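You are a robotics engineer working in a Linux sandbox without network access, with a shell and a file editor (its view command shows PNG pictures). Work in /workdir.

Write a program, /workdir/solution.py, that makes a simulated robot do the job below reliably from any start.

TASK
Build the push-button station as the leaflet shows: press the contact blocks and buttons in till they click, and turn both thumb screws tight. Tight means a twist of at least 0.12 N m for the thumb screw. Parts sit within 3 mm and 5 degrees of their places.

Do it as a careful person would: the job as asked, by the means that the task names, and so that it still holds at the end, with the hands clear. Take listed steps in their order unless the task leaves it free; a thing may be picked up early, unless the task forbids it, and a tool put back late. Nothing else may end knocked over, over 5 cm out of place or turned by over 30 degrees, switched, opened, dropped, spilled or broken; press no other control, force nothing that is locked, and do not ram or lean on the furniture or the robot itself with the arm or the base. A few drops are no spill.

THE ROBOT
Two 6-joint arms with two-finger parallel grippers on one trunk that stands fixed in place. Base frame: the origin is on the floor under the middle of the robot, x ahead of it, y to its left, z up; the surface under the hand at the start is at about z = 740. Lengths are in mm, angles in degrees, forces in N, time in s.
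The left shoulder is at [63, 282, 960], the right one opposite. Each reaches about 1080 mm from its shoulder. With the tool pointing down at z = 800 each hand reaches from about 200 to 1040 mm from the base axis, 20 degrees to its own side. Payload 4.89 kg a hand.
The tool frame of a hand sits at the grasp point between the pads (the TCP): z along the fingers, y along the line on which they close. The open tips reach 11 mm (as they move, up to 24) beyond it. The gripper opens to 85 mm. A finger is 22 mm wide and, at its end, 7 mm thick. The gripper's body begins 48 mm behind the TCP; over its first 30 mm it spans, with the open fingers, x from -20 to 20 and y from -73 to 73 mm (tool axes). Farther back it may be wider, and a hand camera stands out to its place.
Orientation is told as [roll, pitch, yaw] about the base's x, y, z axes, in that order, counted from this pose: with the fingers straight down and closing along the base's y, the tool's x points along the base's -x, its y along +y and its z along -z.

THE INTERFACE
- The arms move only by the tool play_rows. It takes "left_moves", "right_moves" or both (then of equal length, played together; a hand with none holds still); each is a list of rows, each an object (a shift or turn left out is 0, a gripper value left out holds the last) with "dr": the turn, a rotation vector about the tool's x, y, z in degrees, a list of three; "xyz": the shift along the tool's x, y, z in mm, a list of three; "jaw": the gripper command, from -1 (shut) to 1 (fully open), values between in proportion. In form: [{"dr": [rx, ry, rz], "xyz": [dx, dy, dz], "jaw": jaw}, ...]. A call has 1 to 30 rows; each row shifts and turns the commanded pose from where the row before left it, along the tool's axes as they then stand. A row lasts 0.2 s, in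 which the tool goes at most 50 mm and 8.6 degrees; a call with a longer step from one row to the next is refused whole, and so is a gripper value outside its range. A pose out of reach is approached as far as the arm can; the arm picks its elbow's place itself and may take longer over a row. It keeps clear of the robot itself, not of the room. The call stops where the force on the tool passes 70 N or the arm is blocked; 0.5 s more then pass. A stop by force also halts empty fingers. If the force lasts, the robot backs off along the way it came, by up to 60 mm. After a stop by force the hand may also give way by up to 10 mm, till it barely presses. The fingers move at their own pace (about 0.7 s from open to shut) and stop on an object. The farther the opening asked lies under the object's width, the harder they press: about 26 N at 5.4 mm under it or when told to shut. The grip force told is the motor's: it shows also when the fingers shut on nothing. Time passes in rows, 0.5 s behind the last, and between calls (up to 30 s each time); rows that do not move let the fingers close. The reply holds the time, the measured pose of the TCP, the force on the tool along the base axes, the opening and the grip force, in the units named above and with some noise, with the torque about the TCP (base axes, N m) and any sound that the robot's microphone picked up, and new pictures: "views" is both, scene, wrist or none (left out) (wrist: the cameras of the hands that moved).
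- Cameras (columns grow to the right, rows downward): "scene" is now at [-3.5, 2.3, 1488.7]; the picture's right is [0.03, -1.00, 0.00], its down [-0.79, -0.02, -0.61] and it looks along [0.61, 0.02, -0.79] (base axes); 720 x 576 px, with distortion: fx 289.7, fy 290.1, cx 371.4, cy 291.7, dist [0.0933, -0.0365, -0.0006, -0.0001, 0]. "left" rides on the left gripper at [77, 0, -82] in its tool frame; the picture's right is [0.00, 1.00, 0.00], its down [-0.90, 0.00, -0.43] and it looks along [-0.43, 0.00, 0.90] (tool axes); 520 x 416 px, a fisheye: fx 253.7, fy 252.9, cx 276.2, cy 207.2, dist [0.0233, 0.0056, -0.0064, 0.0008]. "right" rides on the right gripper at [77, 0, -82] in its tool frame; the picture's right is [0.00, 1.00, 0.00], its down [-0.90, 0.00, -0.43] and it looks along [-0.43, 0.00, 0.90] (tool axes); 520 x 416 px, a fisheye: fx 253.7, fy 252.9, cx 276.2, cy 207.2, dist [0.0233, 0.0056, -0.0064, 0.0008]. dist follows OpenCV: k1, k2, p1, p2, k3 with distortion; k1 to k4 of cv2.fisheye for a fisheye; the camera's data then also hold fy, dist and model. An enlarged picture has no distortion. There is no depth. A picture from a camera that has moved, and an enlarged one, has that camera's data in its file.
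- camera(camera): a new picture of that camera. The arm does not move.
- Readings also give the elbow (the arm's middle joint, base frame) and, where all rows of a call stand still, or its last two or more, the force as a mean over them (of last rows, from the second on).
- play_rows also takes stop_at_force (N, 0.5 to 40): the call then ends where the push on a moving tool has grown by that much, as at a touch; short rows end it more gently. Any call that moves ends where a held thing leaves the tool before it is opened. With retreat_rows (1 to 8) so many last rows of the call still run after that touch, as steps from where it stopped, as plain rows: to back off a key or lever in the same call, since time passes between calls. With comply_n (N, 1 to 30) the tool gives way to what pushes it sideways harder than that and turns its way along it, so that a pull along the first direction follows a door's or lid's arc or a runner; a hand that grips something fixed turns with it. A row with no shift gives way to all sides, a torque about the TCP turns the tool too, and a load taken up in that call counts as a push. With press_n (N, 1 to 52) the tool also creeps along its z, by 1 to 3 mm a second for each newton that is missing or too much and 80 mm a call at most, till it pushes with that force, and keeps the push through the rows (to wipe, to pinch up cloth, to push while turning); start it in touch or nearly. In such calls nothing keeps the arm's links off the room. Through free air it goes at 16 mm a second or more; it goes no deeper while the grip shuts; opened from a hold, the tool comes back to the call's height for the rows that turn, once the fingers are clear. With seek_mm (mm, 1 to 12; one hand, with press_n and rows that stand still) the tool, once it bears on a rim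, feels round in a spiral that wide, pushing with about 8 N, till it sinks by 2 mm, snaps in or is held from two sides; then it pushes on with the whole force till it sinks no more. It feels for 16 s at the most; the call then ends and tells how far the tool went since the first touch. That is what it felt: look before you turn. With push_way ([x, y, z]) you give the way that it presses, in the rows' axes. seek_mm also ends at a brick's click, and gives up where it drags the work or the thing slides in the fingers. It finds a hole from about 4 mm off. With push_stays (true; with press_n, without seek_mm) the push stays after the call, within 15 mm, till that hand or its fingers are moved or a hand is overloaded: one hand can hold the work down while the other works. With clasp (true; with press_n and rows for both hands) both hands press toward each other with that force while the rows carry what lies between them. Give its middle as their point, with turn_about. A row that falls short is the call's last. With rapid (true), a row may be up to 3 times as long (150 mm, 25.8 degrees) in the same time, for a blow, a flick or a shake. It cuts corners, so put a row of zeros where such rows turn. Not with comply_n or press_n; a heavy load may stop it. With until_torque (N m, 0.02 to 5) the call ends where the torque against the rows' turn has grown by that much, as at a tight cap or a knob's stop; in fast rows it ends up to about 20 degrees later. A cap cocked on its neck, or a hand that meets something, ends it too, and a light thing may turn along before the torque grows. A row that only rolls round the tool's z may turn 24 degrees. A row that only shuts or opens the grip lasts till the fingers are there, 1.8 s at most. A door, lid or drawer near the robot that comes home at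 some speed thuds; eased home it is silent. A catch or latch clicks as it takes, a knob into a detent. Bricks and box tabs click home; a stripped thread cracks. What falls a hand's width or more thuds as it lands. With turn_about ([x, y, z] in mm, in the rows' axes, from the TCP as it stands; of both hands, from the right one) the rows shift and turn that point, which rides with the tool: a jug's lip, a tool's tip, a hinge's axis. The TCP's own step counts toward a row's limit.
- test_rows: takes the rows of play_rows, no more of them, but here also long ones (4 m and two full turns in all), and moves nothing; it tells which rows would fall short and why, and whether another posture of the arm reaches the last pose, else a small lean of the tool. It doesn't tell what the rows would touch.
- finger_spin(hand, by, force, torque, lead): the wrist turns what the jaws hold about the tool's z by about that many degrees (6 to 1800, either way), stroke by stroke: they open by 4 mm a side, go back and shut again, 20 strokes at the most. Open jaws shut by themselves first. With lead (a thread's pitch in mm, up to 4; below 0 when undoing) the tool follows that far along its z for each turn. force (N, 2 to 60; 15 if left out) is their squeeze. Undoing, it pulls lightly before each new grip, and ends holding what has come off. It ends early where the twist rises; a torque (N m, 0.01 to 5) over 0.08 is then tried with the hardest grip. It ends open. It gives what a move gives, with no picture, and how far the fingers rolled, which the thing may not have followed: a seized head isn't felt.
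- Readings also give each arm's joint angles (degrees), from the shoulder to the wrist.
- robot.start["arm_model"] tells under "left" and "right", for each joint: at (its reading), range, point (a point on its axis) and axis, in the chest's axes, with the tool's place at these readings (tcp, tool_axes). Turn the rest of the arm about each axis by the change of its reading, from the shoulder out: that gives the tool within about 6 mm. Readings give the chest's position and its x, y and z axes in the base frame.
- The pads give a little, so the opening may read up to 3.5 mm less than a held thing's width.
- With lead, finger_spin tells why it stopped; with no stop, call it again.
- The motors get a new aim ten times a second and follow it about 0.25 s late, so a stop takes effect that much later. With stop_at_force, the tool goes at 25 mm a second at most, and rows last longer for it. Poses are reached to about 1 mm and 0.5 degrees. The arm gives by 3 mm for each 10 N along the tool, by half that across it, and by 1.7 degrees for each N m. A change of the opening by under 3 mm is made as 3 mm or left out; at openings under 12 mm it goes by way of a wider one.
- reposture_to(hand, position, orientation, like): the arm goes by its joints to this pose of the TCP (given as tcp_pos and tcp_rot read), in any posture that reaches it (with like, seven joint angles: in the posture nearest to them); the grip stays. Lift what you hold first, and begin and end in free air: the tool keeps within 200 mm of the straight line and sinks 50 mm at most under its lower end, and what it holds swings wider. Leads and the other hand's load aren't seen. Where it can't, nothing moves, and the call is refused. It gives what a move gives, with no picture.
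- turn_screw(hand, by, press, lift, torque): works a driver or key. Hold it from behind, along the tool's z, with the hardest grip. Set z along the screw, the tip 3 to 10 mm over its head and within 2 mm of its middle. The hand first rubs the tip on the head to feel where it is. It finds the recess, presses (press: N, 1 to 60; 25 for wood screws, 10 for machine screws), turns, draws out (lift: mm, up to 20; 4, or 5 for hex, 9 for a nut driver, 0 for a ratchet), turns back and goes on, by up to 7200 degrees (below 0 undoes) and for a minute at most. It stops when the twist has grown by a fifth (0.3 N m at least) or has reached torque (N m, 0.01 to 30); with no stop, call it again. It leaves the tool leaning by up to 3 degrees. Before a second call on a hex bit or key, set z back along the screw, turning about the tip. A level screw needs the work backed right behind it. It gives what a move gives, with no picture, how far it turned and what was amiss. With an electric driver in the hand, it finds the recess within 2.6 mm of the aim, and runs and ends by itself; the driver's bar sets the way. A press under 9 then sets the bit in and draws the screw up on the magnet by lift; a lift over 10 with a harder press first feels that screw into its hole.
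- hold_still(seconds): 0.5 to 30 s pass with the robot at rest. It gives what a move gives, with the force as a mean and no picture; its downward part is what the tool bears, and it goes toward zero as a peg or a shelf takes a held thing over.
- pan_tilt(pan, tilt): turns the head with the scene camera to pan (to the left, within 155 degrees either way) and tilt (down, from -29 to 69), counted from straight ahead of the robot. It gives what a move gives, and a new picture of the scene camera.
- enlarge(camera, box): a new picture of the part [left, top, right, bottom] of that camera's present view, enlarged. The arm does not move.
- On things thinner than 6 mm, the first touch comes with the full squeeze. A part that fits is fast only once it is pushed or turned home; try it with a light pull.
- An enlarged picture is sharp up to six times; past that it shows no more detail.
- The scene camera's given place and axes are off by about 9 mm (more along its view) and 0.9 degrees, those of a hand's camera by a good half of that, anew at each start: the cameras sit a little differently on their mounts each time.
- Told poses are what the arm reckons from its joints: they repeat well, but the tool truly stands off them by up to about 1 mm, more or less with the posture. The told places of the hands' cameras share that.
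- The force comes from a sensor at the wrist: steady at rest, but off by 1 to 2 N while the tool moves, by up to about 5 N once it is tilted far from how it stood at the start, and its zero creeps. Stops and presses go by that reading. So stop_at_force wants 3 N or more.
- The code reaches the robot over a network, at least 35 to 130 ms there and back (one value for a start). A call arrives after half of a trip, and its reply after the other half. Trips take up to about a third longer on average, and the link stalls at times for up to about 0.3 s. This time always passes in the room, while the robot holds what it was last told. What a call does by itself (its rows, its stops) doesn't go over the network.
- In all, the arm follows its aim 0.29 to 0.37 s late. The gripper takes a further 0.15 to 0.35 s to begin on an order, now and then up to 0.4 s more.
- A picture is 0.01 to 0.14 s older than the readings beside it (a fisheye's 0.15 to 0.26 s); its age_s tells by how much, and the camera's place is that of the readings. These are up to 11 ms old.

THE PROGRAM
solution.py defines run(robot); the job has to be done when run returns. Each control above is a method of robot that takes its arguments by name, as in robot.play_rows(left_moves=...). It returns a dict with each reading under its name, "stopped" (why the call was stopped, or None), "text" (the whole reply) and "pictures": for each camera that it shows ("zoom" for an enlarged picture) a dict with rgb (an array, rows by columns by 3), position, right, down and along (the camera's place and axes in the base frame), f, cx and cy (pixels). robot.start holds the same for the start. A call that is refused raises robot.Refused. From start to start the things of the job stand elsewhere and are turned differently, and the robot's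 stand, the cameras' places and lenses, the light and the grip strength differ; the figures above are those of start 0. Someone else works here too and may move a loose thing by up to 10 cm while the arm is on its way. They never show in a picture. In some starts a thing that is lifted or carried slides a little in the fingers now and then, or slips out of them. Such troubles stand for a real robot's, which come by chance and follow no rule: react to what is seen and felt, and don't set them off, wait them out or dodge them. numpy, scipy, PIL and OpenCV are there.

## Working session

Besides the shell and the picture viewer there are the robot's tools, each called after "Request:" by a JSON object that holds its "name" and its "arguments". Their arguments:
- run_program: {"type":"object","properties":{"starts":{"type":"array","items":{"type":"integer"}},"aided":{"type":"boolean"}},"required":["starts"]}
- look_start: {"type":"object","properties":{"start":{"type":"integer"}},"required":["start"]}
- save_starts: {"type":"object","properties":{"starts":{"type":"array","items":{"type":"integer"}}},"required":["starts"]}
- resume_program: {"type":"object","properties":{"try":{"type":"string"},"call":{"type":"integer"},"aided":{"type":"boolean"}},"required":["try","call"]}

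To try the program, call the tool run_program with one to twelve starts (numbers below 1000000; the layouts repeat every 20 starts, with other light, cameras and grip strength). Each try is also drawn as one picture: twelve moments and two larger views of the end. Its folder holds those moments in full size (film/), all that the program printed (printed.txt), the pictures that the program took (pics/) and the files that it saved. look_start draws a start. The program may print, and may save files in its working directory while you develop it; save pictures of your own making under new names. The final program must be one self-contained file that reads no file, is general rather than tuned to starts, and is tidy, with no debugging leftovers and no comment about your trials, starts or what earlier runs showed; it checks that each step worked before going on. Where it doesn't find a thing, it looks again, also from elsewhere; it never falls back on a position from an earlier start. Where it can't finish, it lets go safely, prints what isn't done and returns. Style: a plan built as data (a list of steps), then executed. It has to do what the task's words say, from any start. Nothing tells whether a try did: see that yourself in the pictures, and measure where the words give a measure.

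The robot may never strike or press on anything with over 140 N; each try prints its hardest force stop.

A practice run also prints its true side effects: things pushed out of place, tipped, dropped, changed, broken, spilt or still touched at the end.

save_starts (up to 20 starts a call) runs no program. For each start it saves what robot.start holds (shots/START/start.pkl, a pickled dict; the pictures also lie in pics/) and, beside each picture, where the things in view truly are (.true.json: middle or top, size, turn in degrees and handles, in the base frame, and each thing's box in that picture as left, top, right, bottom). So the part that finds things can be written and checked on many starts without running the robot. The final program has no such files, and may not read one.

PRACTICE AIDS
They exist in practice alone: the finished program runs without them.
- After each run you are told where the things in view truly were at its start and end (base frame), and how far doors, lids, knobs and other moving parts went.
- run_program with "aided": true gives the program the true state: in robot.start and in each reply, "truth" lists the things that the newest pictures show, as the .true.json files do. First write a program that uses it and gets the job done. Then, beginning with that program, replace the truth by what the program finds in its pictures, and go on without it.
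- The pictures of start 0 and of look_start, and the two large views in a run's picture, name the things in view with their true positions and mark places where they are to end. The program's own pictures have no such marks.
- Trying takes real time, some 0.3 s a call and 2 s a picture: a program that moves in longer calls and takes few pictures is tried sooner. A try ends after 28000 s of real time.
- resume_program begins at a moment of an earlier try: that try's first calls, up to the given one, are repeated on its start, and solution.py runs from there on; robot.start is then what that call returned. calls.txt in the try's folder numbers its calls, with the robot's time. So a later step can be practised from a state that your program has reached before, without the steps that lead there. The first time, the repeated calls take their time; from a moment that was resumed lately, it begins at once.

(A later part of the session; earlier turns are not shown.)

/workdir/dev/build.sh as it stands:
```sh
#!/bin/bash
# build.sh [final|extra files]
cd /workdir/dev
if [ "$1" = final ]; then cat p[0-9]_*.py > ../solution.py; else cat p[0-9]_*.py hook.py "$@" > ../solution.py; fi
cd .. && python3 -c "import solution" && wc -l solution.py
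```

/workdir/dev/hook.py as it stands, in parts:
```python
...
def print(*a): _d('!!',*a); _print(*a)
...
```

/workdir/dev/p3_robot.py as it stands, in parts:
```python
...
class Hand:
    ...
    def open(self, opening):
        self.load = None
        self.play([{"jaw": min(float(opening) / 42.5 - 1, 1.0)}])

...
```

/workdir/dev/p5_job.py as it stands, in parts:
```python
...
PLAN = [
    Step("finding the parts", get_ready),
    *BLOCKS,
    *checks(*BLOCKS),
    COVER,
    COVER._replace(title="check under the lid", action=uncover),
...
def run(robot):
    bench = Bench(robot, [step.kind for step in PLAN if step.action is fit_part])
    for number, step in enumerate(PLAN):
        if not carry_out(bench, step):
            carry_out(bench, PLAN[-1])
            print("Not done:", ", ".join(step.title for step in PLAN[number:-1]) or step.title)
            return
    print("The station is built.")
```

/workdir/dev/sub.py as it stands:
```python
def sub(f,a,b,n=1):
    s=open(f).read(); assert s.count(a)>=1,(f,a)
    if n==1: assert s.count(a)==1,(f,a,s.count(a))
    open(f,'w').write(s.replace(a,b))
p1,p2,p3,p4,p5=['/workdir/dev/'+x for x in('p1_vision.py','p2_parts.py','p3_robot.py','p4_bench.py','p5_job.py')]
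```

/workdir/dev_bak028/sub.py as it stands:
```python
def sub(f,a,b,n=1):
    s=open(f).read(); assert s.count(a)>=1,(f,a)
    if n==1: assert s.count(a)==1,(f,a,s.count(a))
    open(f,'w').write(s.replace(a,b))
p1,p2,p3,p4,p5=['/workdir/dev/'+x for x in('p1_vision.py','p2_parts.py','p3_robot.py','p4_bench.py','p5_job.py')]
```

```bash
cd /workdir; cat dev/hook.py; cat dev/S.py
```

```text
# ================= dev only =================
import pickle as _pk, time as _tm, traceback as _tb, sys as _sys
_log=open('dbg.txt','w'); _B={}; _views=[]
def _d(*a):
    b=_B.get('link'); _log.write(f"{b.readings['clock'] if b else 0:.0f} v{_B.get('v','')} "+' '.join(map(str,a))+'\n'); _log.flush()
def _P(p): return f"{np.round(p.p,1).tolist()}/{np.round(turn_of(p.R),1).tolist()}"
def _T(t): return f"<{t.kind.name} t{np.degrees(np.arccos(np.clip(t.pose.R[2,2],-1,1))):.0f} {np.round(t.middle,1).tolist()} y{t.pose.yaw:.1f} s{t.score:.2f}>"
def _F(x):
    if isinstance(x,Thing): return _T(x)
    if isinstance(x,Pose): return _P(x)
    if isinstance(x,Hand): return x.side
    if isinstance(x,Kind): return x.name
    if isinstance(x,Step): return x.title
    if isinstance(x,(Bench,View)): return ''
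    if isinstance(x,np.ndarray): return str(np.round(x,1).tolist())
    if isinstance(x,(float,np.floating)): return f'{x:.2f}'
    if isinstance(x,(list,tuple)): return '['+' '.join(_F(y) for y in x[:14])+']'
    return str(x)
def _wrap(owner,name,after=None,args=True):
    f=getattr(owner,name) if owner else globals()[name]
    def g(*a,**k):
        t=_tm.process_time(); r=f(*a,**k)
        _d(name,' '.join(_F(x) for x in a) if args else '','->',_F(r),after(a,r) if after else '',f'({_tm.process_time()-t:.1f}s)' if _tm.process_time()-t>1 else '')
        return r
    if owner: setattr(owner,name,g)
    else: globals()[name]=g
_call=Link.call
def _c(self,control,**k):
    _B['link']=self; r=_call(self,control,**k)
    if control=='enlarge' and r.get('truth') is not None: _B['truth']=r['truth']
    if 'left the tool' in str(r.get('stopped')): _d('DROP at',r['left_tcp_pos'],r['right_tcp_pos'])
    if r.get('truth'): _B['truth']=r['truth']
    ex={a:b for a,b in r.items() if b and not a.startswith(('clock','text','pictures','truth','chest','head','left_','right_','left joints','right joints','taken','every','stopped in','left hand would','right hand would','hardest press','stops so far'))}
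    if control=='test_rows' and 'short' in r['text']: _d('  test',r['text'][:150])
    if ex: _d('  ',control,{a:(b.split('; the commanded')[0].replace('the force on the tool changed by as much as was asked','touch')[-90:] if isinstance(b,str) else b) for a,b in ex.items()})
    return r
Link.call=_c
_vi=View.__init__
def _v(self,picture,camera,tint,covers=(),edge=None):
    _vi(self,picture,camera,tint,covers,edge); b=_B.get('bench')
    self.rec=dict(n=len(_views),jpg=cv2.imencode('.png',picture['rgb'][...,::-1])[1],f=picture['f'],cx=picture['cx'],cy=picture['cy'],cam=(camera.p,camera.R),tint=tint,
      covers=[s.points for s in covers],truth=_B.get('truth'),clock=_B['link'].readings['clock'],fits=[],who=_sys._getframe(2).f_code.co_name,
      hands={h.side:((h.pose.p,h.pose.R),h.opening,(h.load.kind.name,h.grip.use,h.load.pose.p,h.load.pose.R,h.leeway) if h.load else None) for h in b.hands},fitted=len(b.fitted),parts=[(k.name,p.p) for k,p in b.fitted],things=[(t.kind.name,0,t.pose.p,t.pose.R,t.score) for t in b.things],edge=b.edge)
    _views.append(self.rec); _B['v']=self.rec['n']
View.__init__=_v
_lk=Thing.rated
def _rated(thing,views,covers=()):
    _lk(thing,views,covers)
    for view in views: view.rec['fits'].append((thing.kind.name,len(views),thing.pose.p,thing.pose.R,thing.score))
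    return thing
Thing.rated=_rated
_bi=Bench.__init__
def _b(self,*a): _B['bench']=self; _bi(self,*a)
Bench.__init__=_b
_seen=[]
def _news(b):
    new=[t for t in b.things if not any(t is o for o in _seen)]; _seen[:]=b.things
    miss=(Counter([STAND,LEAFLET])+b.loose)-Counter(t.kind for t in b.things)
    return (' '.join(_T(t) for t in new) if len(new)<5 else f'{len(new)} new, min score {min(t.score for t in new):.2f} odd '+' '.join(_T(t) for t in new if not np.allclose(t.pose.R[2],t.kind.rests[0].R[2],atol=0.02)))+f' clutter {len(b.clutter)} '+('MISSING '+str([k.name for k in miss.elements()]) if miss else '')
_wrap(Bench,'survey',lambda a,r:_news(a[0]))
_wrap(Bench,'measure'); _wrap(Bench,'calibrate',lambda a,r:_P(a[1].mount)); _wrap(Bench,'locate',lambda a,r:_tt(r)); _wrap(Bench,'hunt'); _wrap(Bench,'set_down')
def _L(h):
    l=h.load; z=l.pose.R[:,2]; return f"mid{np.round(l.middle,1).tolist()} pitch{np.degrees(np.arctan2(z[0],-z[2])):.1f}"
def _tr(h):
    T=_B.get('truth')
    if not T: return ''
    k=h.load.kind; c=h.held.pose((k.skin.min(axis=0)+k.skin.max(axis=0))/2)
    t=min(T,key=lambda t:length(np.array(t['centre'])-c)); return f"err{np.round(h.pose.R.T@(c-t['centre']),1).tolist()} truetilt {t['tilt']} vs {np.degrees(np.arccos(min(1,h.held.pose.R[2,2]))):.0f}"
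def _tt(t):
    T=_B.get('truth')
    if not T or t is None: return ''
    k=t.kind; c=t.pose((k.skin.min(axis=0)+k.skin.max(axis=0))/2); u=min(T,key=lambda u:length(np.array(u['centre'])-c))
    return f"true {u['name']} err{np.round(c-u['centre'],1).tolist()} tilt {u['tilt']}"
_wrap(Head,'correct',lambda a,r:_P(a[0].error),False)
_wrap(Hand,'take',lambda a,r:f'{a[0].side} {a[0].load.kind.name} {a[0].grip.use}{a[0].grip.width} {a[0].opening} {_L(a[0])} lean{lean_of(a[0].pose):.0f}',False); _wrap(Hand,'check_load',lambda a,r:_L(a[0])+f" s{max(f[4] for f in a[1].rec['fits']):.2f} "+_tr(a[0]))
_wrap(Hand,'feel',lambda a,r:np.round(a[0].pose.p-a[1].p,1),False); _wrap(Hand,'press',lambda a,r:np.round(a[0].pose.p,1))
_wrap(Bench,'sight_station',lambda a,r:"s"+"/".join(f"{f[4]:.2f}" for f in a[1][0].rec['fits'][-5:]),False); _wrap(None,'misfit'); _wrap(None,'carry_out')
_print=print
def print(*a): _d('!!',*a); _print(*a)
_run=run
def run(robot):
    try: _run(robot)
    except Exception: _d(_tb.format_exc()); _print('CRASH',_tb.format_exc()[-600:])
    finally: _pk.dump(_views,open('views.pkl','wb'))
_fit0=Bench.note
def _fit1(self,place,kind=None):
    _fit0(self,place,kind)
    if not kind: return _d('UNFIT')
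    T=_B.get('truth') or []; c=(self.station.pose@place)((kind.skin.min(axis=0)+kind.skin.max(axis=0))/2)
    if T: u=min(T,key=lambda u:length(np.array(u['centre'])-c)); _d('FITTED',kind.name,u['name'],np.round(u['centre']-c,1).tolist(),'tilt',u['tilt'])
Bench.note=_fit1
# compact list of setbacks: S.py run-prefix
import sys,glob,re,itertools
for d in sorted(sum([glob.glob(f'/workdir/runs/{a}*') for a in sys.argv[1:]],[])):
    ev=[]
    for l in open(d+'/dbg.txt'):
        m=re.match(r'\d+ v(\d*) (!!|PRACTICE DROP) (.*)',l)
        if not m: continue
        t=m[3].replace('thumb screw','screw').replace(' contact block','').replace(' button','').replace('the ','')
        if m[2]!='!!': ev.append((m[1],'D')); continue
        t=re.sub(r': .* slipped out of (\w)\w+ hand',r' slip\1',t)
        ev.append((m[1],t[:75]))
    out=[]
    for k,g in itertools.groupby(ev,key=lambda e:e[1]):
        g=list(g); out.append('D' if k=='D' else f"v{g[0][0]} {k}"+(f" x{len(g)}" if len(g)>1 else '')+';')
    print(d.split('/')[-1],' '.join(out))
```

```bash
cd /workdir; python3 - <<'E'
exec(open('/workdir/dev/sub.py').read())
sub(p5,'''            print("Not done:", ", ".join(step.title for step in PLAN[number:-1]) or step.title)
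''','''            left = [later.title for later in PLAN[number + 1:] if later.action is fit_part]
            print("Not done:", ", ".join([step.title, *left]))
''')
E
dev/build.sh; awk 'length>130' dev/p*.py; cat dev/p1_vision.py
```

```text
1936 solution.py
"""Builds the push-button station: contact blocks, lid, thumb screws, buttons.

The scene camera finds the parts, a hand camera measures them by fitting their outlines, and every
part is lined up in a picture that shows it together with its place. Units: mm, degrees, N.
"""
import contextlib
import copy
import functools
import itertools
import re
from collections import Counter, namedtuple

import cv2
import numpy as np
from scipy import ndimage
from scipy.optimize import least_squares
from scipy.spatial import ConvexHull, cKDTree
from scipy.spatial.distance import cdist
from scipy.spatial.transform import Rotation


class Setback(Exception):
    """Something did not go as planned; the step may be tried again."""


class Unreachable(Setback):
    """This hand cannot get there."""


class Mismatch(Setback):
    """A thing is not what or where it was taken to be."""


# ---------------------------------------------------------------- geometry

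TABLE = 740.0
WORK_CORNERS = (165.0, -540.0), (900.0, 540.0)
X, Y, Z = np.eye(3)
FINGERS_DOWN = np.diag([-1.0, 1.0, -1.0])


def turn(vector):
    return Rotation.from_rotvec(np.array(vector, float), degrees=True).as_matrix()


def turn_of(matrix):
    return Rotation.from_matrix(matrix).as_rotvec(degrees=True)


def turn_between(start, end):
    """The shortest turn, as a vector in degrees, that takes one direction to the other."""
    axis = np.cross(start, end)
    return axis / max(length(axis), 1e-9) * np.degrees(np.arctan2(length(axis), np.dot(start, end)))


def wrap(angle, period=360.0):
    return (angle + period / 2) % period - period / 2


def bearing(vector):
    return float(np.degrees(np.arctan2(vector[1], vector[0])))


def length(vector):
    return float(np.linalg.norm(vector))


class Pose:
    """A place p and axes R (columns). pose @ other chains poses; pose(points) maps points."""

    def __init__(self, p=(0, 0, 0), R=None):
        self.p = np.array(p, float)
        self.R = np.eye(3) if R is None else np.array(R, float)

    def __call__(self, points):
        return np.asarray(points, float) @ self.R.T + self.p

    def __matmul__(self, other):
        return Pose(self(other.p), self.R @ other.R)

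    def inverse(self):
        return Pose(-self.R.T @ self.p, self.R.T)

    def shifted(self, by):
        return Pose(self.p + by, self.R)

    @property
    def yaw(self):
        """Heading of the pose, read from its y axis, which stays level in all poses used here."""
        return float(wrap(bearing(self.R[:, 1]) - 90))


def level(x, y, z, yaw=0.0):
    return Pose((x, y, z), turn(Z * yaw))


def beyond(edge, points):
    """How far points lie outside the table's edge, which is given as a convex hull's line equations."""
    return (np.asarray(points)[..., :2] @ edge[:, :2].T + edge[:, 2]).max(axis=-1)


def tool_axes(yaw, tilt=0.0):
    """Fingers down, then tilted about their closing line (above 0 lifts the camera) and turned."""
    return turn(Z * yaw) @ turn(Y * tilt) @ FINGERS_DOWN


# ---------------------------------------------------------------- shapes

class Solid:
    """A convex piece of a shape, a flat mark or a bore.

    Its outline is looked for if it has a colour. If it hides, it covers what lies behind it.
    """

    def __init__(self, colour, points, hides=True, bore=False):
        self.colour, self.points, self.bore = colour, np.array(points, float), bore
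        self.bulky = not bore and np.linalg.matrix_rank(self.points - self.points[0], tol=1e-6) == 3
        self.hides = hides and self.bulky
        self.planes = np.unique(ConvexHull(self.points).equations.round(5), axis=0) if self.bulky else np.empty((0, 4))

    def at(self, pose):
        moved, normals = copy.copy(self), self.planes[:, :3] @ pose.R.T
        moved.points, moved.planes = pose(self.points), np.column_stack([normals, self.planes[:, 3] - normals @ pose.p])
        return moved

    def distance(self, points):
        """About how far points lie outside the solid (below 0: inside)."""
        return (points @ self.planes[:, :3].T + self.planes[:, 3]).max(axis=1)

    def skin(self):
        """Points spread over the surface."""
        low, high = self.points.min(axis=0), self.points.max(axis=0)
        spacing = 6.0 if length(high - low) < 300 else 10.0
        ticks = [np.linspace(a, b, int((b - a) / spacing) + 2) for a, b in zip(low, high)]
        points = np.array(list(itertools.product(*ticks)))
        return np.vstack([self.points[::2], points[np.abs(self.distance(points) + 1.5) < 2.5]])

    def crossed(self, eye, points, grown, beyond):
        """Which of the sight lines from eye to the points (or on beyond them) pass through the solid."""
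        start = self.planes[:, :3] @ eye + self.planes[:, 3] - grown
        rate = (points - eye) @ self.planes[:, :3].T
        when = -start / np.where(np.abs(rate) < 1e-9, 1e-9, rate)
        enter = np.where(rate < 0, when, 0).max(axis=1)
        leave = np.where(rate >= 0, when, np.inf if beyond else 1).min(axis=1)
        return enter < (leave if beyond else np.minimum(leave, 1))


def box(xs, ys, zs):
    return list(itertools.product(xs, ys, zs))


def both(half, middle=0.0):
    return middle - half, middle + half


def drum(*rings, x=0.0, sides=36):
    """Corner points of an upright round body, given as rings of (diameter, height)."""
    angles = np.linspace(0, 2 * np.pi, sides, endpoint=False)
    return [(x + d / 2 * np.cos(a), d / 2 * np.sin(a), z) for d, z in rings for a in angles]


def placed(shape, pose):
    return [solid.at(pose) for solid in shape]


# ---------------------------------------------------------------- pictures

TABLE_TINT = np.array([1.0, 0.9, 0.72])
COLOURLESS = ("white", "grey", "black", "steel")
EDGE_MIX = {"green": (-1, 1, 0), "red": (1, -1, 0), "blue": (-1, 0, 1), "yellow": (0, 1, -1), "grey": (-1, 0, 0.8),
            "white": (-0.5, 0, 1), "steel": (-0.5, 0, 1), "black": (-0.4, -0.4, -0.2), "facet": (0.6, 0.6, 0)}


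def ramp(values, low, high):
    return np.clip((values - low) / (high - low), 0, 1).astype(np.float32)


def sample(image, uv):
    uv = np.asarray(uv)
    return ndimage.map_coordinates(image, [uv[..., 1], uv[..., 0]], order=1, mode="nearest")


def table_tint(rgb):
    """The colour of the table top in a picture that shows much of it."""
    pixels = cv2.blur(rgb, (5, 5))[::3, ::3].reshape(-1, 3).astype(float) + 1
    ratios = pixels / pixels[:, :1]
    near = (np.abs(ratios - TABLE_TINT).max(axis=1) < 0.14) & (pixels[:, 1] > 0.4 * np.median(pixels[:, 1]))
    return np.median(ratios[near], axis=0) if near.mean() > 0.03 else TABLE_TINT


class View:
    """An enlarged picture (no distortion) with its camera's pose: x right, y down, z along.

    Beyond the table's edge, colourless things cannot be told from the floor and are left out.
    """

    def __init__(self, picture, camera, tint, covers=(), edge=None):
        self.camera, self.covers = camera, list(covers)
        self.f, self.centre = picture["f"], np.array([picture["cx"], picture["cy"]])
        self.rgb = (picture["rgb"] * (TABLE_TINT / tint)).astype(np.float32)
        self.size = np.array(self.rgb.shape[1::-1])
        soft = cv2.GaussianBlur(self.rgb, (0, 0), 1.2) / TABLE_TINT.astype(np.float32)
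        r, g, b = np.log(soft + 4).transpose(2, 0, 1)
        plain = (np.abs(r - g) < 0.08) & (np.abs(b - g) < 0.1) & (g > np.percentile(g, 80) - 0.9)
        self.light = float(np.exp(np.median(g[plain]) if plain.mean() > 0.02 else np.percentile(g, 85)))
        shade = g - np.log(self.light)
        self.maps = {"green": ramp(g - np.maximum(r, b - 0.15) + 0.1 * ramp(shade, -1.1, -0.7), 0.22, 0.42),
                     "red": ramp(r - g, 0.45, 0.75),
                     "blue": ramp(b - np.maximum(r, g), 0.45, 0.7),
                     "yellow": ramp(np.minimum(r, g) - b, 0.3, 0.6) * ramp(r - g, -0.35, -0.15) * ramp(shade, -1.1, -0.8)}
        pixels = np.dstack(np.meshgrid(*map(np.arange, self.size)))
        self.backed = np.float32(np.ones_like(shade) if edge is None else beyond(edge, self.on_level(pixels, TABLE)) < 0)
        neutral = self.backed * (1 - np.max(list(self.maps.values()), axis=0))
        self.maps["black"] = neutral * ramp(-shade, 0.6, 1.0)
        self.maps["grey"] = np.maximum(neutral * ramp(b - r, 0.045, 0.13), self.maps["black"])
        self.maps["white"] = self.maps["grey"] - self.maps["black"]
        self.maps["table"] = neutral - self.maps["grey"]
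        self.shade, self.edges = shade, {}

    def edge_image(self, colour):
        if colour not in self.edges:
            mixed = self.rgb @ np.array(EDGE_MIX[colour], np.float32) / self.light
            self.edges[colour] = cv2.GaussianBlur(mixed, (0, 0), 1.0)
        return self.edges[colour]

    def project(self, points, camera=None):
        camera = camera or self.camera
        local = (np.asarray(points, float) - camera.p) @ camera.R
        return self.centre + self.f * local[..., :2] / np.maximum(local[..., 2:], 1.0)

    def on_level(self, uv, z):
        offset = (np.asarray(uv, float) - self.centre) / self.f
        rays = np.concatenate([offset, np.ones_like(offset[..., :1])], axis=-1) @ self.camera.R.T
        return self.camera.p + rays * (z - self.camera.p[2]) / np.minimum(rays[..., 2:], -0.05)

    def scale(self, point):
        """Pixels to the mm at that point."""
        return self.f / max(float((point - self.camera.p) @ self.camera.R[:, 2]), 1.0)

    def shows(self, uv, margin=0):
        return ((uv >= margin) & (uv <= self.size - 1 - margin)).all(axis=-1)


Outline = namedtuple("Outline", "points normals colours")


def rim(view, solid, spacing):
    """Points along a solid's outline in the picture, with the outward direction at each."""
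    if solid.bore:
        lower, upper = np.split(solid.points, 2)
        outward = upper - upper.mean(axis=0)
        corners = np.where((np.sum(outward * (view.camera.p - upper), axis=1) > 0)[:, None], upper, lower)
    else:
        order = cv2.convexHull(view.project(solid.points).astype(np.float32), returnPoints=False).ravel()
        corners = solid.points[order]
    uv = view.project(corners)
    sides = np.roll(uv, -1, axis=0) - uv
    spans = np.linalg.norm(sides, axis=1) + 1e-9
    ends = np.cumsum(spans)
    count = int(np.clip(ends[-1] / spacing, 12, 400))
    along = (np.arange(count) + 0.5) * ends[-1] / count
    k = np.searchsorted(ends, along)
    share = 1 - (ends[k] - along) / spans[k]
    points = corners[k] + (np.roll(corners, -1, axis=0) - corners)[k] * share[:, None]
    normals = sides[k][:, ::-1] * [1, -1] / spans[k][:, None]
    normals *= np.sign(np.sum(normals * (view.project(points) - uv.mean(axis=0))))
    return points, normals


def outline(view, shape, covers=(), spacing=6.0):
    """The visible stretches of a placed shape's outlines."""
    eye, found = view.camera.p, []
    for solid in shape:
        if not solid.colour:
            continue
        points, normals = rim(view, solid, spacing)
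        uv = view.project(points)
        seen = view.shows(uv, 3) & ((sample(view.backed, uv) > 0.5) | (solid.colour not in COLOURLESS))
        for other in shape:
            if other is solid or not other.bulky or not seen.any():
                continue
            if other.colour == solid.colour and solid.bulky:
                seen &= ~other.crossed(eye, points, 0.1, True)
            elif other.hides:
                seen &= ~other.crossed(eye, points, -0.15, False)
        for other in itertools.chain(view.covers, covers):
            if other.hides and seen.any():
                seen &= ~other.crossed(eye, points, 0.0, False)
        found.append((points[seen], normals[seen], np.full(seen.sum(), solid.colour)))
    return Outline(*(np.concatenate(column) for column in zip(*found)))


def find_edges(view, line, reach):
    """For each outline point the nearby place where its colour ends, and how clear that edge is."""
    uv = view.project(line.points)
    steps = np.arange(-int(reach) - 2, int(reach) + 3)
    across = line.normals[:, ::-1] * [1, -1]
    probes = (uv[:, None, None] + line.normals[:, None, None] * steps[None, :, None, None]
              + across[:, None, None] * np.array([-2.0, 0.0, 2.0])[None, None, :, None])
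    profile = np.zeros(probes.shape[:2])
    for colour in set(line.colours):
        chosen = line.colours == colour
        profile[chosen] = sample(view.edge_image(colour), probes[chosen]).mean(axis=2)
    drop = profile[:, :-2] - profile[:, 2:]
    drop = np.where((line.colours == "facet")[:, None], np.abs(drop), drop)
    steps = steps[1:-1]
    peak = (drop[:, 1:-1] >= drop[:, :-2]) & (drop[:, 1:-1] >= drop[:, 2:])
    merit = np.where(peak, drop[:, 1:-1], 0) * np.exp(-0.5 * (steps[1:-1] / reach) ** 2)
    best, rows = merit.argmax(axis=1) + 1, np.arange(len(uv))
    left, top, right = drop[rows, best - 1], drop[rows, best], drop[rows, best + 1]
    shift = steps[best] + np.clip(0.5 * (right - left) / np.maximum(2 * top - left - right, 1e-6), -0.5, 0.5)
    return uv + line.normals * shift[:, None], ramp(top, 0.006, 0.03) * (merit.max(axis=1, initial=0) > 0)


def nudged(pose, change, axes):
    """The pose after a shift (first three) and a turn about its own origin (last three) along these axes."""
    return Pose(pose.p + axes @ change[:3], turn(axes @ change[3:]) @ pose.R)


ON_TABLE = (10, 10, 0, 0, 0, 20)
ON_LEVEL = (10, 10, 1, 0, 0, 20)
NEARLY_LEVEL = (10, 10, 10, 2, 2, 5)
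ANYHOW = (10, 10, 10, 20, 20, 20)


def fit(views, shape, pose, free=ON_TABLE, axes=np.eye(3), covers=(), reach=3.0):
    """Moves a shape till its outlines lie on the pictures' edges.

    free tells how far it is expected to shift along and turn about the axes (0: not at all).
    """
    free = np.array(free, float)
    loose, change = free > 0, np.zeros(6)
    scale = np.mean([view.scale(pose.p) for view in views])
    for span in np.maximum(np.array([1, 1, 0.6, 0.35, 0.2, 0.1]) * reach * scale, 3):
        now = nudged(pose, change, axes)
        lines = [outline(view, placed(shape, now), covers) for view in views]
        edges, clear = zip(*(find_edges(view, line, span) for view, line in zip(views, lines)))
        clear = np.concatenate(clear)
        if len(clear) < 10:
            return pose
        trust = clear * 8 * len(views) / (len(clear) * max(0.25 * scale, 0.5) ** 2)

        def misses(trial):
            move = nudged(pose, trial, axes) @ now.inverse()
            return np.concatenate([np.sum((view.project(move(line.points)) - found) * line.normals, axis=1)
                                   for view, line, found in zip(views, lines, edges)])

        for _ in range(4):
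            miss = misses(change)
            slopes = np.column_stack([(misses(change + 0.01 * unit) - miss) / 0.01 for unit in np.eye(6)[loose]])
            weight = trust / (1 + (miss / max(0.25 * span, 0.7)) ** 2) ** 2
            normal = slopes.T @ (slopes * weight[:, None]) + np.diag(free[loose] ** -2)
            change[loose] -= np.linalg.solve(normal, slopes.T @ (weight * miss) + change[loose] / free[loose] ** 2)
    return nudged(pose, change, axes)


def contrast(view, line, shifts, depths):
    """For each shift, how much of its colour lies just inside the outline and not just outside.

    Black may shine white, steel may look dark, and a facet's edge shows as a step in the shading.
    """
    uv = view.project(line.points[None] + np.asarray(shifts)[:, None])
    total, maps = np.zeros(len(uv)), view.maps
    for colour, depth in itertools.product(set(line.colours), depths):
        chosen = line.colours == colour
        inner, outer = (tuple(np.clip(np.rint(uv[:, chosen] + out * line.normals[chosen]), 0, view.size - 1).astype(int).T[::-1])
                        for out in (-depth, depth))
        if colour == "facet":
            step = (maps["green"][inner] + maps["red"][inner]) * ramp(np.abs(view.shade[inner] - view.shade[outer]), 0.08, 0.25)
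        elif colour == "steel":
            step = np.maximum(maps["white"][inner] - maps["white"][outer], ramp(view.shade[outer] - view.shade[inner], 0.15, 0.4))
        else:
            step = maps[colour][inner] - maps[colour][outer]
        if colour == "black":
            step = step + 0.6 * maps["white"][inner] * (1 - maps["grey"][outer])
        total += step.sum(axis=0)
    return total / (len(depths) * len(line.points))


def search(views, shape, poses, radius, covers=(), step=1.5, ways=(X, Y)):
    """Each pose shifted along the ways by up to radius to where it matches best: (score, pose), best first."""
    ticks = np.arange(-int(radius / step), int(radius / step) + 1) * step
    shifts = np.array([shift for shift in itertools.product(ticks, repeat=len(ways)) if length(shift) <= radius]) @ np.array(ways)
    found = []
    for pose in poses:
        solids, scores = placed(shape, pose), np.zeros(len(shifts))
        for view in views:
            depth = max(step * view.scale(pose.p), 1.5)
            line = outline(view, solids, covers, spacing=1.7 * depth)
            if len(line.points) >= 10:
                scores += contrast(view, line, shifts, (depth, 2 * depth)) / len(views)
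        found.append((float(scores.max()), pose.shifted(shifts[scores.argmax()])))
    return sorted(found, key=lambda match: -match[0])
```

```bash
cd /workdir; cat dev/p2_parts.py
```

```text
# ---------------------------------------------------------------- the parts

FLOOR, RIM, DECK = 4.0, 22.0, 48.0
SEATS = (-63.0, -21.0, 21.0, 63.0)
HOLES = (-102.0, 102.0)
SIDES = (-1, 1)
ROUND = 15

# tips: where the finger tips go, in the part's frame. use: "fit" puts the part in, "pass" leaves its top
# free for the other hand, "lift" only serves to lay it down elsewhere, with its side "down" to the table.
Grip = namedtuple("Grip", "use tips width down")
Sign = namedtuple("Sign", "colour middle size")
SLANT = (X + Z) / np.sqrt(2)


class Kind:
    """A sort of thing.

    shape: its solids, with z up from the middle of its foot.
    period: the turn about z after which it looks the same.
    leans: the turns from upright in which it can rest on the table, the usual one first.
    grips: the ways to hold it, the one for fitting it first.
    signs: how many of its first solids are big enough to give it away.
    facets: flat faces whose edges show from near by as steps in the shading.
    """

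    def __init__(self, name, shape, period=360, leans=(Z * 0,), grips=(), signs=1, size=None, facets=()):
        self.name, self.shape, self.period, self.grips, self.facets = name, shape, period, grips, facets
        self.signs = [Sign(solid.colour, (solid.points.min(axis=0) + solid.points.max(axis=0)) / 2,
                           np.array(size or np.ptp(solid.points, axis=0)[:2])) for solid in shape[:signs]]
        self.colour, self.middle, (self.size, breadth) = self.signs[0]
        self.oblong = self.size > 1.5 * breadth
        self.skin = np.vstack([solid.skin() for solid in shape if solid.hides])
        self.corners = np.vstack([solid.points for solid in shape])
        self.height = self.corners[:, 2].max()
        self.rests = [Pose(Z * -(self.corners @ turn(lean)[2]).min(), turn(lean)) for lean in leans]


class Thing:
    def __init__(self, kind, pose):
        self.kind, self.pose, self.score, self.seen = kind, pose, 0.0, 0.0

    @property
    def shape(self):
        return placed(self.kind.shape, self.pose)

    @property
    def skin(self):
        return self.pose(self.kind.skin)

    @property
    def middle(self):
        return self.pose(self.kind.middle)

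    def near(self, point, within):
        return np.linalg.norm(self.skin - point, axis=1).min() < within

    def rated(self, views, covers=()):
        """Sets how well the pictures show the thing at its pose (score, up to 1) and along how many mm of outline."""
        scores, self.seen = [], 0.0
        for view in views:
            scale = view.scale(self.middle)
            line = outline(view, self.shape, covers, spacing=max(scale, 2))
            if len(line.points) >= 10:
                scores.append(contrast(view, line, [(0, 0, 0)], (max(scale, 1.5), max(2.5 * scale, 3)))[0])
                self.seen += len(line.points) * max(scale, 2) / scale / len(views)
        self.score = float(sum(scores) / max(len(scores), len(views) - 1, 1))
        return self

    def support(self, benefit=0.0):
        """Of two readings of the same spot, the one that explains more edges has more support."""
        return (self.score + benefit - 0.35) * np.sqrt(self.seen)


def grip(use, point, along, across, width, down=None):
    """Finger tips at the point, the fingers pointing along one axis and closing along the other."""
    tips = Pose(point, np.column_stack([np.cross(across, along), across, along]))
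    return Grip(use, tips, width, along if down is None else down)


def block(colour):
    shape = [Solid(colour, box(both(5.8), both(14.8), (0,)) + box(both(7), both(16), (1.2, 25))),
             Solid("black", box(both(3), both(4), (25, 28)))]
    facets = [Solid("facet", box(xs, ys, (0.6, 24.6)))
              for side in SIDES for xs, ys in (([7 * side], both(16)), (both(7), [16 * side]))]
    grips = [grip("fit", (0, 0, 13), -Z, X, 14), grip("pass", (4, 0, 12.5), X, Y, 32),
             grip("pass", (0, 5, 0), -Y, X, 14), grip("lift", (-2, 0, 15), SLANT, Y, 32, down=X),
             grip("lift", (3, 0, 14), X, Z, 27), grip("lift", (0, 0, 13), -Z, Y, 32),
             grip("lift", (0, 4, 12.5), -Y, X, 14), grip("lift", (0, 4, 14), -Y, Z, 27),
             grip("lift", (0, 0, 12), Z, Y, 32, down=SLANT), grip("lift", (0, 0, 12), Z, X, 14)]
    return Kind(colour + " block", shape, 180, (Y * 90, Z * 0, X * 90, Y * 180), grips, size=(27, 27), facets=facets)


BARREL = Solid("black", drum((20, 0), (22, 1), (22, 14)))


def button(colour):
    shape = [Solid(colour, drum((25, 22.5), (25, 31.5), (23, 32.7), (12, 33))), Solid("black", drum((30, 14), (30, 19.5))),
             BARREL, Solid(None, drum((30, 19.5), (30, 21.3))),
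             Solid(colour if colour == "white" else None, drum((29, 21.8), (28, 22.5)))]
    grips = [grip("fit", (0, 0, 24), -Z, X, 25), grip("pass", (7, 0, 9), X, Y, 30),
             grip("lift", (3, 0, 19), SLANT, Y, 30, down=X), grip("lift", (0, 0, 11), Z, Y, 22, down=SLANT)]
    return Kind(colour + " button", shape, ROUND, (Z * 0, Y * 73, Y * 180), grips, signs=2)


def mushroom():
    shape = [Solid("red", drum((34, 28), (40, 30), (40, 37), (36, 41), (22, 43.3), (8, 44))),
             Solid("black", drum((30, 14), (30, 22))), BARREL, Solid(None, drum((18, 22), (18, 28)))]
    grips = [grip("fit", (0, 0, 28), -Z, X, 39.5), grip("pass", (6, 0, 10), X, Y, 30),
             grip("lift", (3, 0, 17), SLANT, Y, 30, down=X), grip("lift", (5, 0, 34), X, Y, 39.5),
             grip("lift", (0, 0, 11), Z, Y, 22, down=SLANT)]
    return Kind("mushroom button", shape, ROUND, (Z * 0, Y * 73, Y * 180), grips, signs=2)


def screw():
    shape = [Solid("black", drum((17.7, 16), (17.7, 30))), Solid("steel", drum((3.5, 0), (5, 1), (5, 16), sides=12))]
    grips = [grip("fit", (0, 0, 22.5), -Z, X, 17.7), grip("pass", (4, 0, 2.5), X, Y, 5),
             grip("lift", (0, 0, 21), SLANT, Y, 17.7, down=X)]
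    kind = Kind("thumb screw", shape, ROUND, (Z * 0, Y * 90, Y * 180), grips)
    kind.rests[0] = Pose(Z * 4)
    return kind


def lid():
    shape = [Solid("yellow", box(both(115), both(29), (0, 26)), hides=False),
             Solid(None, box(both(115), both(29), (0, 22)))]
    for x, colour in zip(SEATS, ("green", "blue", "white", "red")):
        shape.append(Solid(colour, box(both(15, x), (-26, -19), (26.01,))))
        shape.append(Solid("grey", drum((22.8, 22.2), (22.8, 26), x=x), bore=True))
    shape += [Solid("grey", drum((6.2, 22.2), (6.2, 26), x=x, sides=16), bore=True) for x in HOLES]
    grips = [grip("fit", (x, 0, 8), -Z, Y, 58) for x in (0, -30, 30)]
    for side in SIDES:
        grips += [grip("lift", (0, 12 * side, 13), -side * Y, Z, 26, down=(-side * Y - Z) / np.sqrt(2))]
        grips += [grip("lift", (113.7 * end, 4 * side, 9), (side * Y + Z) / np.sqrt(2), X, 2.6, down=side * Y) for end in SIDES]
    return Kind("lid", shape, 360, (Z * 0, X * 90, X * -90, X * 180), grips)


def base():
    shape = [Solid("grey", box(both(115), both(29), (0, RIM)), hides=False),
             Solid("grey", [(-x, y, z + 12) for y, z, x in drum((15, 115), (15, 128), (9, 132), sides=12)])]
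    for end, hole in zip(SIDES, HOLES):
        shape += [Solid(None, box(both(115), (26.5 * end, 29 * end), (0, RIM))),
                  Solid("grey", box((94.5 * end, 110 * end), both(12), (FLOOR, 43.4))),
                  Solid("black", drum((5.7, 43.41), x=hole, sides=16))]
        shape += [Solid("grey", box((100.5 * end, 112.7 * end), (15.5 * side, 26 * side), (FLOOR, 29))
                        + box((103.5 * end, 109.7 * end), (18.5 * side, 23 * side), (34,))) for side in SIDES]
    for x, colour in zip(SEATS, ("green", "green", "green", "red")):
        shape.append(Solid(colour, box(both(6, x), both(14), (FLOOR,))))
        for side in SIDES:
            shape += [Solid(None, box((x + 7.3 * side, x + 10 * side), both(12), (FLOOR - 1, FLOOR + 4))),
                      Solid(None, box(both(5, x), (16.3 * side, 19 * side), (FLOOR - 1, FLOOR + 4)))]
    return Kind("base", shape)


GREEN_BLOCK, RED_BLOCK = block("green"), block("red")
GREEN_BUTTON, BLUE_BUTTON, WHITE_BUTTON = button("green"), button("blue"), button("white")
MUSHROOM, SCREW, LID, BASE = mushroom(), screw(), lid(), base()
STAND = Kind("screw stand", [Solid("white", box(both(45), both(20), (20,))), Solid(None, box(both(45), both(20), (0, 20)))], 180)
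LEAFLET = Kind("leaflet", [Solid("white", box(both(210), (0, 2), (0,)) + box(both(210), (135, 137), (265,)))])


def tip_of(opening):
    """How far the finger tips stand beyond the TCP."""
    return float(np.sqrt(57.5 ** 2 - (opening / 2 - 5.7) ** 2) - 33.2)


@functools.lru_cache(maxsize=None)
def fingers(opening):
    """The two fingers in the tool frame."""
    tip, half = tip_of(opening), opening / 2
    shape = []
    for side in SIDES:
        def slab(width, inner, outer, z):
            return box(both(width), (side * inner, side * outer), (z,))
        shape += [Solid(None, slab(11, half, half + 7.5, tip) + slab(11, half, half + 7.5, tip - 38)),
                  Solid(None, slab(8, half + 7, half + 14, tip - 16) + slab(8, half + 7, half + 14, tip - 38)),
                  Solid(None, slab(19.5, half + 2, half + 14, tip - 38) + slab(19.5, half + 2, half + 32, tip - 51)
                        + slab(19.5, 4, half + 32, -52))]
    return shape


BODY = [Solid(None, box(both(20), both(48), (-48, -78))),
        Solid(None, drum((86, -78), (90, -190), sides=12)),
        Solid(None, drum((125, -190), (125, -310), sides=12)),
        Solid(None, box((20, 98), both(20), (-112, -72)))]


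# ---------------------------------------------------------------- finding things

CELL = 3.0
SURE, CLEAR = 0.42, 0.72
PLAINEST_FIRST = ("yellow", "grey", "green", "red", "blue", "white", "black")
EXPLAINED_BY = {"white": COLOURLESS, "black": ("grey", "black", "steel")}

Area = namedtuple("Area", "cells usable")


def area_between(low, high, edge=None):
    """A grid of table points between two corners; usable are those within the table's edge."""
    cells = np.stack(np.meshgrid(*(np.arange(a, b, CELL) for a, b in zip(low, high)), indexing="ij"), axis=-1)
    return Area(cells, np.ones(cells.shape[:2], bool) if edge is None else beyond(edge, cells) < 0)


def laid_out(view, image, area, height):
    """A map of the picture laid out on the area, as if all it shows lay at this height."""
    uv = view.project(np.dstack([area.cells, np.full(area.usable.shape, TABLE + height)])).astype(np.float32)
    return cv2.remap(image, uv, None, cv2.INTER_LINEAR, borderMode=cv2.BORDER_CONSTANT) * area.usable


def paint(mask, view, solid, margin, value=1):
    """Sets a solid's silhouette and a margin round it, or wipes the silhouette out."""
    hull = cv2.convexHull(np.clip(view.project(solid.points), -1e4, 1e4).astype(np.int32))
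    if value:
        cv2.polylines(mask, [hull], True, 1, min(1 + 2 * int(margin * view.scale(solid.points[0])), 99))
    cv2.fillConvexPoly(mask, hull, value)


def silhouette(view, solids, margin):
    mask = np.zeros(view.size[::-1], np.uint8)
    for solid in solids:
        paint(mask, view, solid, margin)
    return mask


def unexplained(view, colour, known, margin, rest=0.0):
    """Where the picture shows a colour; where known things account for it, only this rest of it."""
    mask = np.zeros(view.size[::-1], np.uint8)
    for thing in known:
        for solid in sorted(thing.shape, key=lambda solid: solid.points[:, 2].max()):
            if thing.kind is LEAFLET or solid.bore or solid.colour in EXPLAINED_BY.get(colour, (colour,)):
                paint(mask, view, solid, margin)
            elif solid.colour == LID.colour:
                paint(mask, view, solid, margin, 0)
    return view.maps[colour] * (1 - (1 - rest) * mask) * (1 - silhouette(view, view.covers, 3))


def patches(view, kind, sign, area, known, count):
    """Up to count places, as (point, heading), that show a patch of the sign's colour and size."""
    height, half = kind.rests[0](sign.middle)[2], sign.size / 2
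    plan = laid_out(view, unexplained(view, sign.colour, known, 3), area, height)
    ticks = np.arange(-int(length(half) / CELL) - 6, int(length(half) / CELL) + 7) * CELL
    offsets = np.stack(np.meshgrid(ticks, ticks, indexing="ij"), axis=-1)
    yaws, answers = np.arange(0, 180 if kind.oblong else 1, 6), []
    for yaw in yaws:
        outside = (np.abs(offsets @ turn(Z * yaw)[:2, :2]) - half).max(axis=-1)
        inner, ring = outside < 0, (outside > 6) & (outside < 15)
        kernel = (inner / inner.sum() - ring / ring.sum()).astype(np.float32)
        answers.append(cv2.filter2D(plan, -1, kernel, borderType=cv2.BORDER_CONSTANT))
    best, found = np.max(answers, axis=0), []
    while len(found) < count and best.max() > 0.14:
        cell = np.unravel_index(best.argmax(), best.shape)
        found.append((np.append(area.cells[cell], TABLE + height), yaws[np.argmax([a[cell] for a in answers])]))
        best[np.linalg.norm(area.cells - area.cells[cell], axis=-1) < 1.5 * half[1] + 8] = 0
    return found


def refitted(views, thing, covers=(), free=ON_TABLE, reach=3.0):
    centring = Pose(-thing.kind.middle)
    found = fit(views, placed(thing.kind.shape, centring), Pose(thing.middle, thing.pose.R), free, covers=covers, reach=reach)
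    return Thing(thing.kind, found @ centring).rated(views, covers)


def identify(view, kind, sign, point, yaw, covers):
    """The way to rest on the table that best matches a patch; the kind's usual one wins a close call."""
    pixel, matches = view.project(point), []
    for number, rest in enumerate(kind.rests):
        if kind.oblong:
            yaws = [yaw + half + off for half in range(0, kind.period, 180) for off in (-3, 0, 3)]
        else:
            yaws = range(0, kind.period if abs(rest.R[2, 2]) > 0.99 else 360, 15)
        middle = view.on_level(pixel, TABLE + rest(sign.middle)[2])
        poses = [Pose(middle, turn(Z * angle) @ rest.R) @ Pose(-sign.middle) for angle in yaws]
        benefit = 0 if number else 0.15 / max(view.scale(point), 1)
        matches += [(score + benefit, benefit, pose)
                    for score, pose in search([view], kind.shape, poses, 9 if kind.oblong else 6, covers)[:3]]
    best = max(match[0] for match in matches)
    things = [(refitted([view], Thing(kind, pose), covers), benefit) for score, benefit, pose in matches if score >= best - 0.35]
    return max(things, key=lambda entry: entry[0].support(entry[1]))[0]


def covers_near(things, point, within=45.0):
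    return [solid for thing in things if thing.near(point, within) for solid in thing.shape if solid.hides]


def find(view, wanted, area, known, merit):
    """The things that rest on the table within the area, beside those known.

    wanted tells how many of each kind, merit how far a match is to be believed.
    """
    wanted, found = Counter(wanted), []
    for number, kind in itertools.product(range(2), list(wanted)):
        if not wanted[kind] or number >= len(kind.signs):
            continue
        rivals = [kind] if number else [other for other in wanted if (other.colour, other.oblong) == (kind.colour, kind.oblong)]
        others, options = [*known, *found], []
        count = sum(wanted[rival] for rival in rivals) + 5
        for point, yaw in patches(view, kind, kind.signs[number], area, others, count):
            covers = covers_near(others, point)
            options.append(max((identify(view, rival, rival.signs[number], point, yaw, covers) for rival in rivals), key=merit))
        for thing in sorted(options, key=merit, reverse=True):
            if merit(thing) > SURE and wanted[thing.kind] and all(length(thing.middle - other.middle) > 15 for other in found):
                wanted[thing.kind] -= 1
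                found.append(thing)
    return found


def find_table_edge(view):
    """The line equations of the hull round the bare table top."""
    area = area_between(*WORK_CORNERS)
    bare = ndimage.binary_opening(laid_out(view, view.maps["table"], area, 0) > 0.5, np.ones((15, 15)))
    if bare.sum() < 100:
        raise Setback("the table is not in sight")
    return ConvexHull(area.cells[bare]).equations


def find_leaflet(view):
    """The leaflet, which stands at the back of the table, in a list; an empty list if it does not show."""
    poses = [level(760, 0, TABLE, yaw) for yaw in range(-120, -59, 5)]
    score, pose = search([view], LEAFLET.shape, poses, 300, step=10)[0]
    return [refitted([view], Thing(LEAFLET, pose), reach=10)] if score > 0.25 else []


def find_clutter(view, area, known):
    """Points that fill whatever stands on the table beside the known things."""
    unknown = (1 - view.maps["table"]) * (1 - silhouette(view, [solid for thing in known for solid in thing.shape], 9))
    inside = Area(area.cells, ndimage.binary_erosion(area.usable, iterations=6))
    taken = ndimage.binary_opening(laid_out(view, unknown, inside, 15) > 0.6, np.ones((4, 4)))
    cells = area.cells[::2, ::2][taken[::2, ::2]]
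    return np.vstack([np.column_stack([cells, np.full(len(cells), TABLE + z)]) for z in range(10, 91, 20)])


def clumps(views, kind, sign, area, known):
    """Up to two places in space, as (point, long axis), where all views show the sign's colour."""
    ticks = [np.arange(low, high, 4.0) for low, high in zip((*area.cells[0, 0], TABLE + 4), (*area.cells[-1, -1], TABLE + 90))]
    grid = np.stack(np.meshgrid(*ticks, indexing="ij"), axis=-1)
    point, votes, found = grid[:, :, 4].mean(axis=(0, 1)), np.ones(grid.shape[:3]), []
    for view in views:
        uv = view.project(grid)
        blurred = cv2.GaussianBlur(unexplained(view, sign.colour, known, 1, rest=0.25), (0, 0), 4 * view.scale(point))
        votes *= (0.03 + sample(blurred, uv) * view.shows(uv)) ** (1 / len(views))
    while len(found) < 2 and votes.max() > 0.3:
        labels, _ = ndimage.label(votes > 0.6 * votes.max())
        points = grid[labels > 0 if kind.oblong else labels == labels.flat[votes.argmax()]]
        middle = points.mean(axis=0)
        found.append((middle, np.linalg.svd(points - middle, full_matrices=False)[2][0]))
        votes[labels == labels.flat[votes.argmax()]] = 0
        votes[np.linalg.norm((grid - middle)[..., :2], axis=-1) < kind.size * 0.8] = 0
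    return found


def attitudes(kind, axis):
    """Axes that cover the ways in which a thing can lie; for an oblong one along the given axis, but for half turns."""
    if kind.oblong:
        return [turn(Z * (bearing(axis) + yaw)) @ turn(Y * pitch) @ turn(X * roll)
                for yaw in (-4, 0, 4) for pitch in (-12, -6, 0, 6, 12) for roll in range(90, 270, 12)]
    return [turn(Z * yaw) @ turn(Y * tilt) @ turn(Z * spin) for tilt in range(0, 181, 18)
            for yaw in np.linspace(0, 360, 1 + int(19 * np.sin(np.radians(tilt))), endpoint=False)
            for spin in range(0, kind.period, 20)]


def find_anyhow(views, kind, area, known, merit, likely=()):
    """A thing of this kind within the area, however it lies and on whatever; None if there is none.

    A clear match at rest on the table, away from other things, is taken at once. Other matches at rest and
    the likely poses win a close call.
    """
    def covers(point):
        return covers_near(known, point, kind.size / 2 + 30)

    def settled(pose, *rounds):
        thing = Thing(faceted, pose)
        for free, reach in rounds:
            thing = refitted(views, thing, covers(thing.middle), free, reach)
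        return thing

    def possible(thing):
        gaps = [min(solid.distance(thing.shape[0].points).min() + 5, solid.distance(thing.middle[None])[0])
                for solid in covers_near(known, thing.middle)]
        return merit(thing) > SURE and min([*gaps, thing.pose(kind.corners)[:, 2].min() - TABLE + 5]) > 0

    resting = [refitted(views, thing, covers(thing.middle)) for view in views for thing in find(view, [kind], area, known, merit)]
    best = max(resting, key=Thing.support, default=None)
    if best and merit(best) > CLEAR and not covers_near(known, best.middle, kind.size / 2 + 15):
        return best
    faceted, step = copy.copy(kind), 4 if kind.oblong else 2.5
    faceted.shape = [*kind.shape, *kind.facets]
    matches = [(settled(thing.pose, (ON_TABLE, 3)), 0.06) for thing in resting]
    matches += [(settled(pose, (NEARLY_LEVEL, 4), (NEARLY_LEVEL, 2)), 0.06) for pose in likely]
    for sign in kind.signs:
        for middle, axis in clumps(views, kind, sign, area, known):
            poses = [Pose(middle, axes) @ Pose(-sign.middle) for axes in attitudes(kind, axis)]
            poses = [pose for _, pose in search(views, kind.shape, poses, 3 * step, (), step, (X, Y, Z))]
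            poses = search(views, faceted.shape, poses[:60 + len(poses) // 15], 2 * step, covers(middle), step, (X, Y, Z))
            matches += [(settled(pose, (ANYHOW, 1.5 * step), (ANYHOW, 2)), 0) for _, pose in poses[:8]]
    if matches and (kind.oblong or kind.facets):
        best = max(matches, key=lambda entry: entry[0].score)[0]
        twins = [Pose(best.middle, best.pose.R @ turn(180 * axis)) @ Pose(-kind.middle) for axis in (X, Y, Z)]
        matches += [(settled(pose, (ANYHOW, 2)), 0) for pose in twins]
    matches = [(thing.support(benefit + merit(thing) - thing.score), thing) for thing, benefit in matches if possible(thing)]
    if not matches:
        return None
    best = max(matches, key=lambda entry: entry[0])[1]
    return Thing(kind, best.pose).rated(views, covers(best.middle))
```

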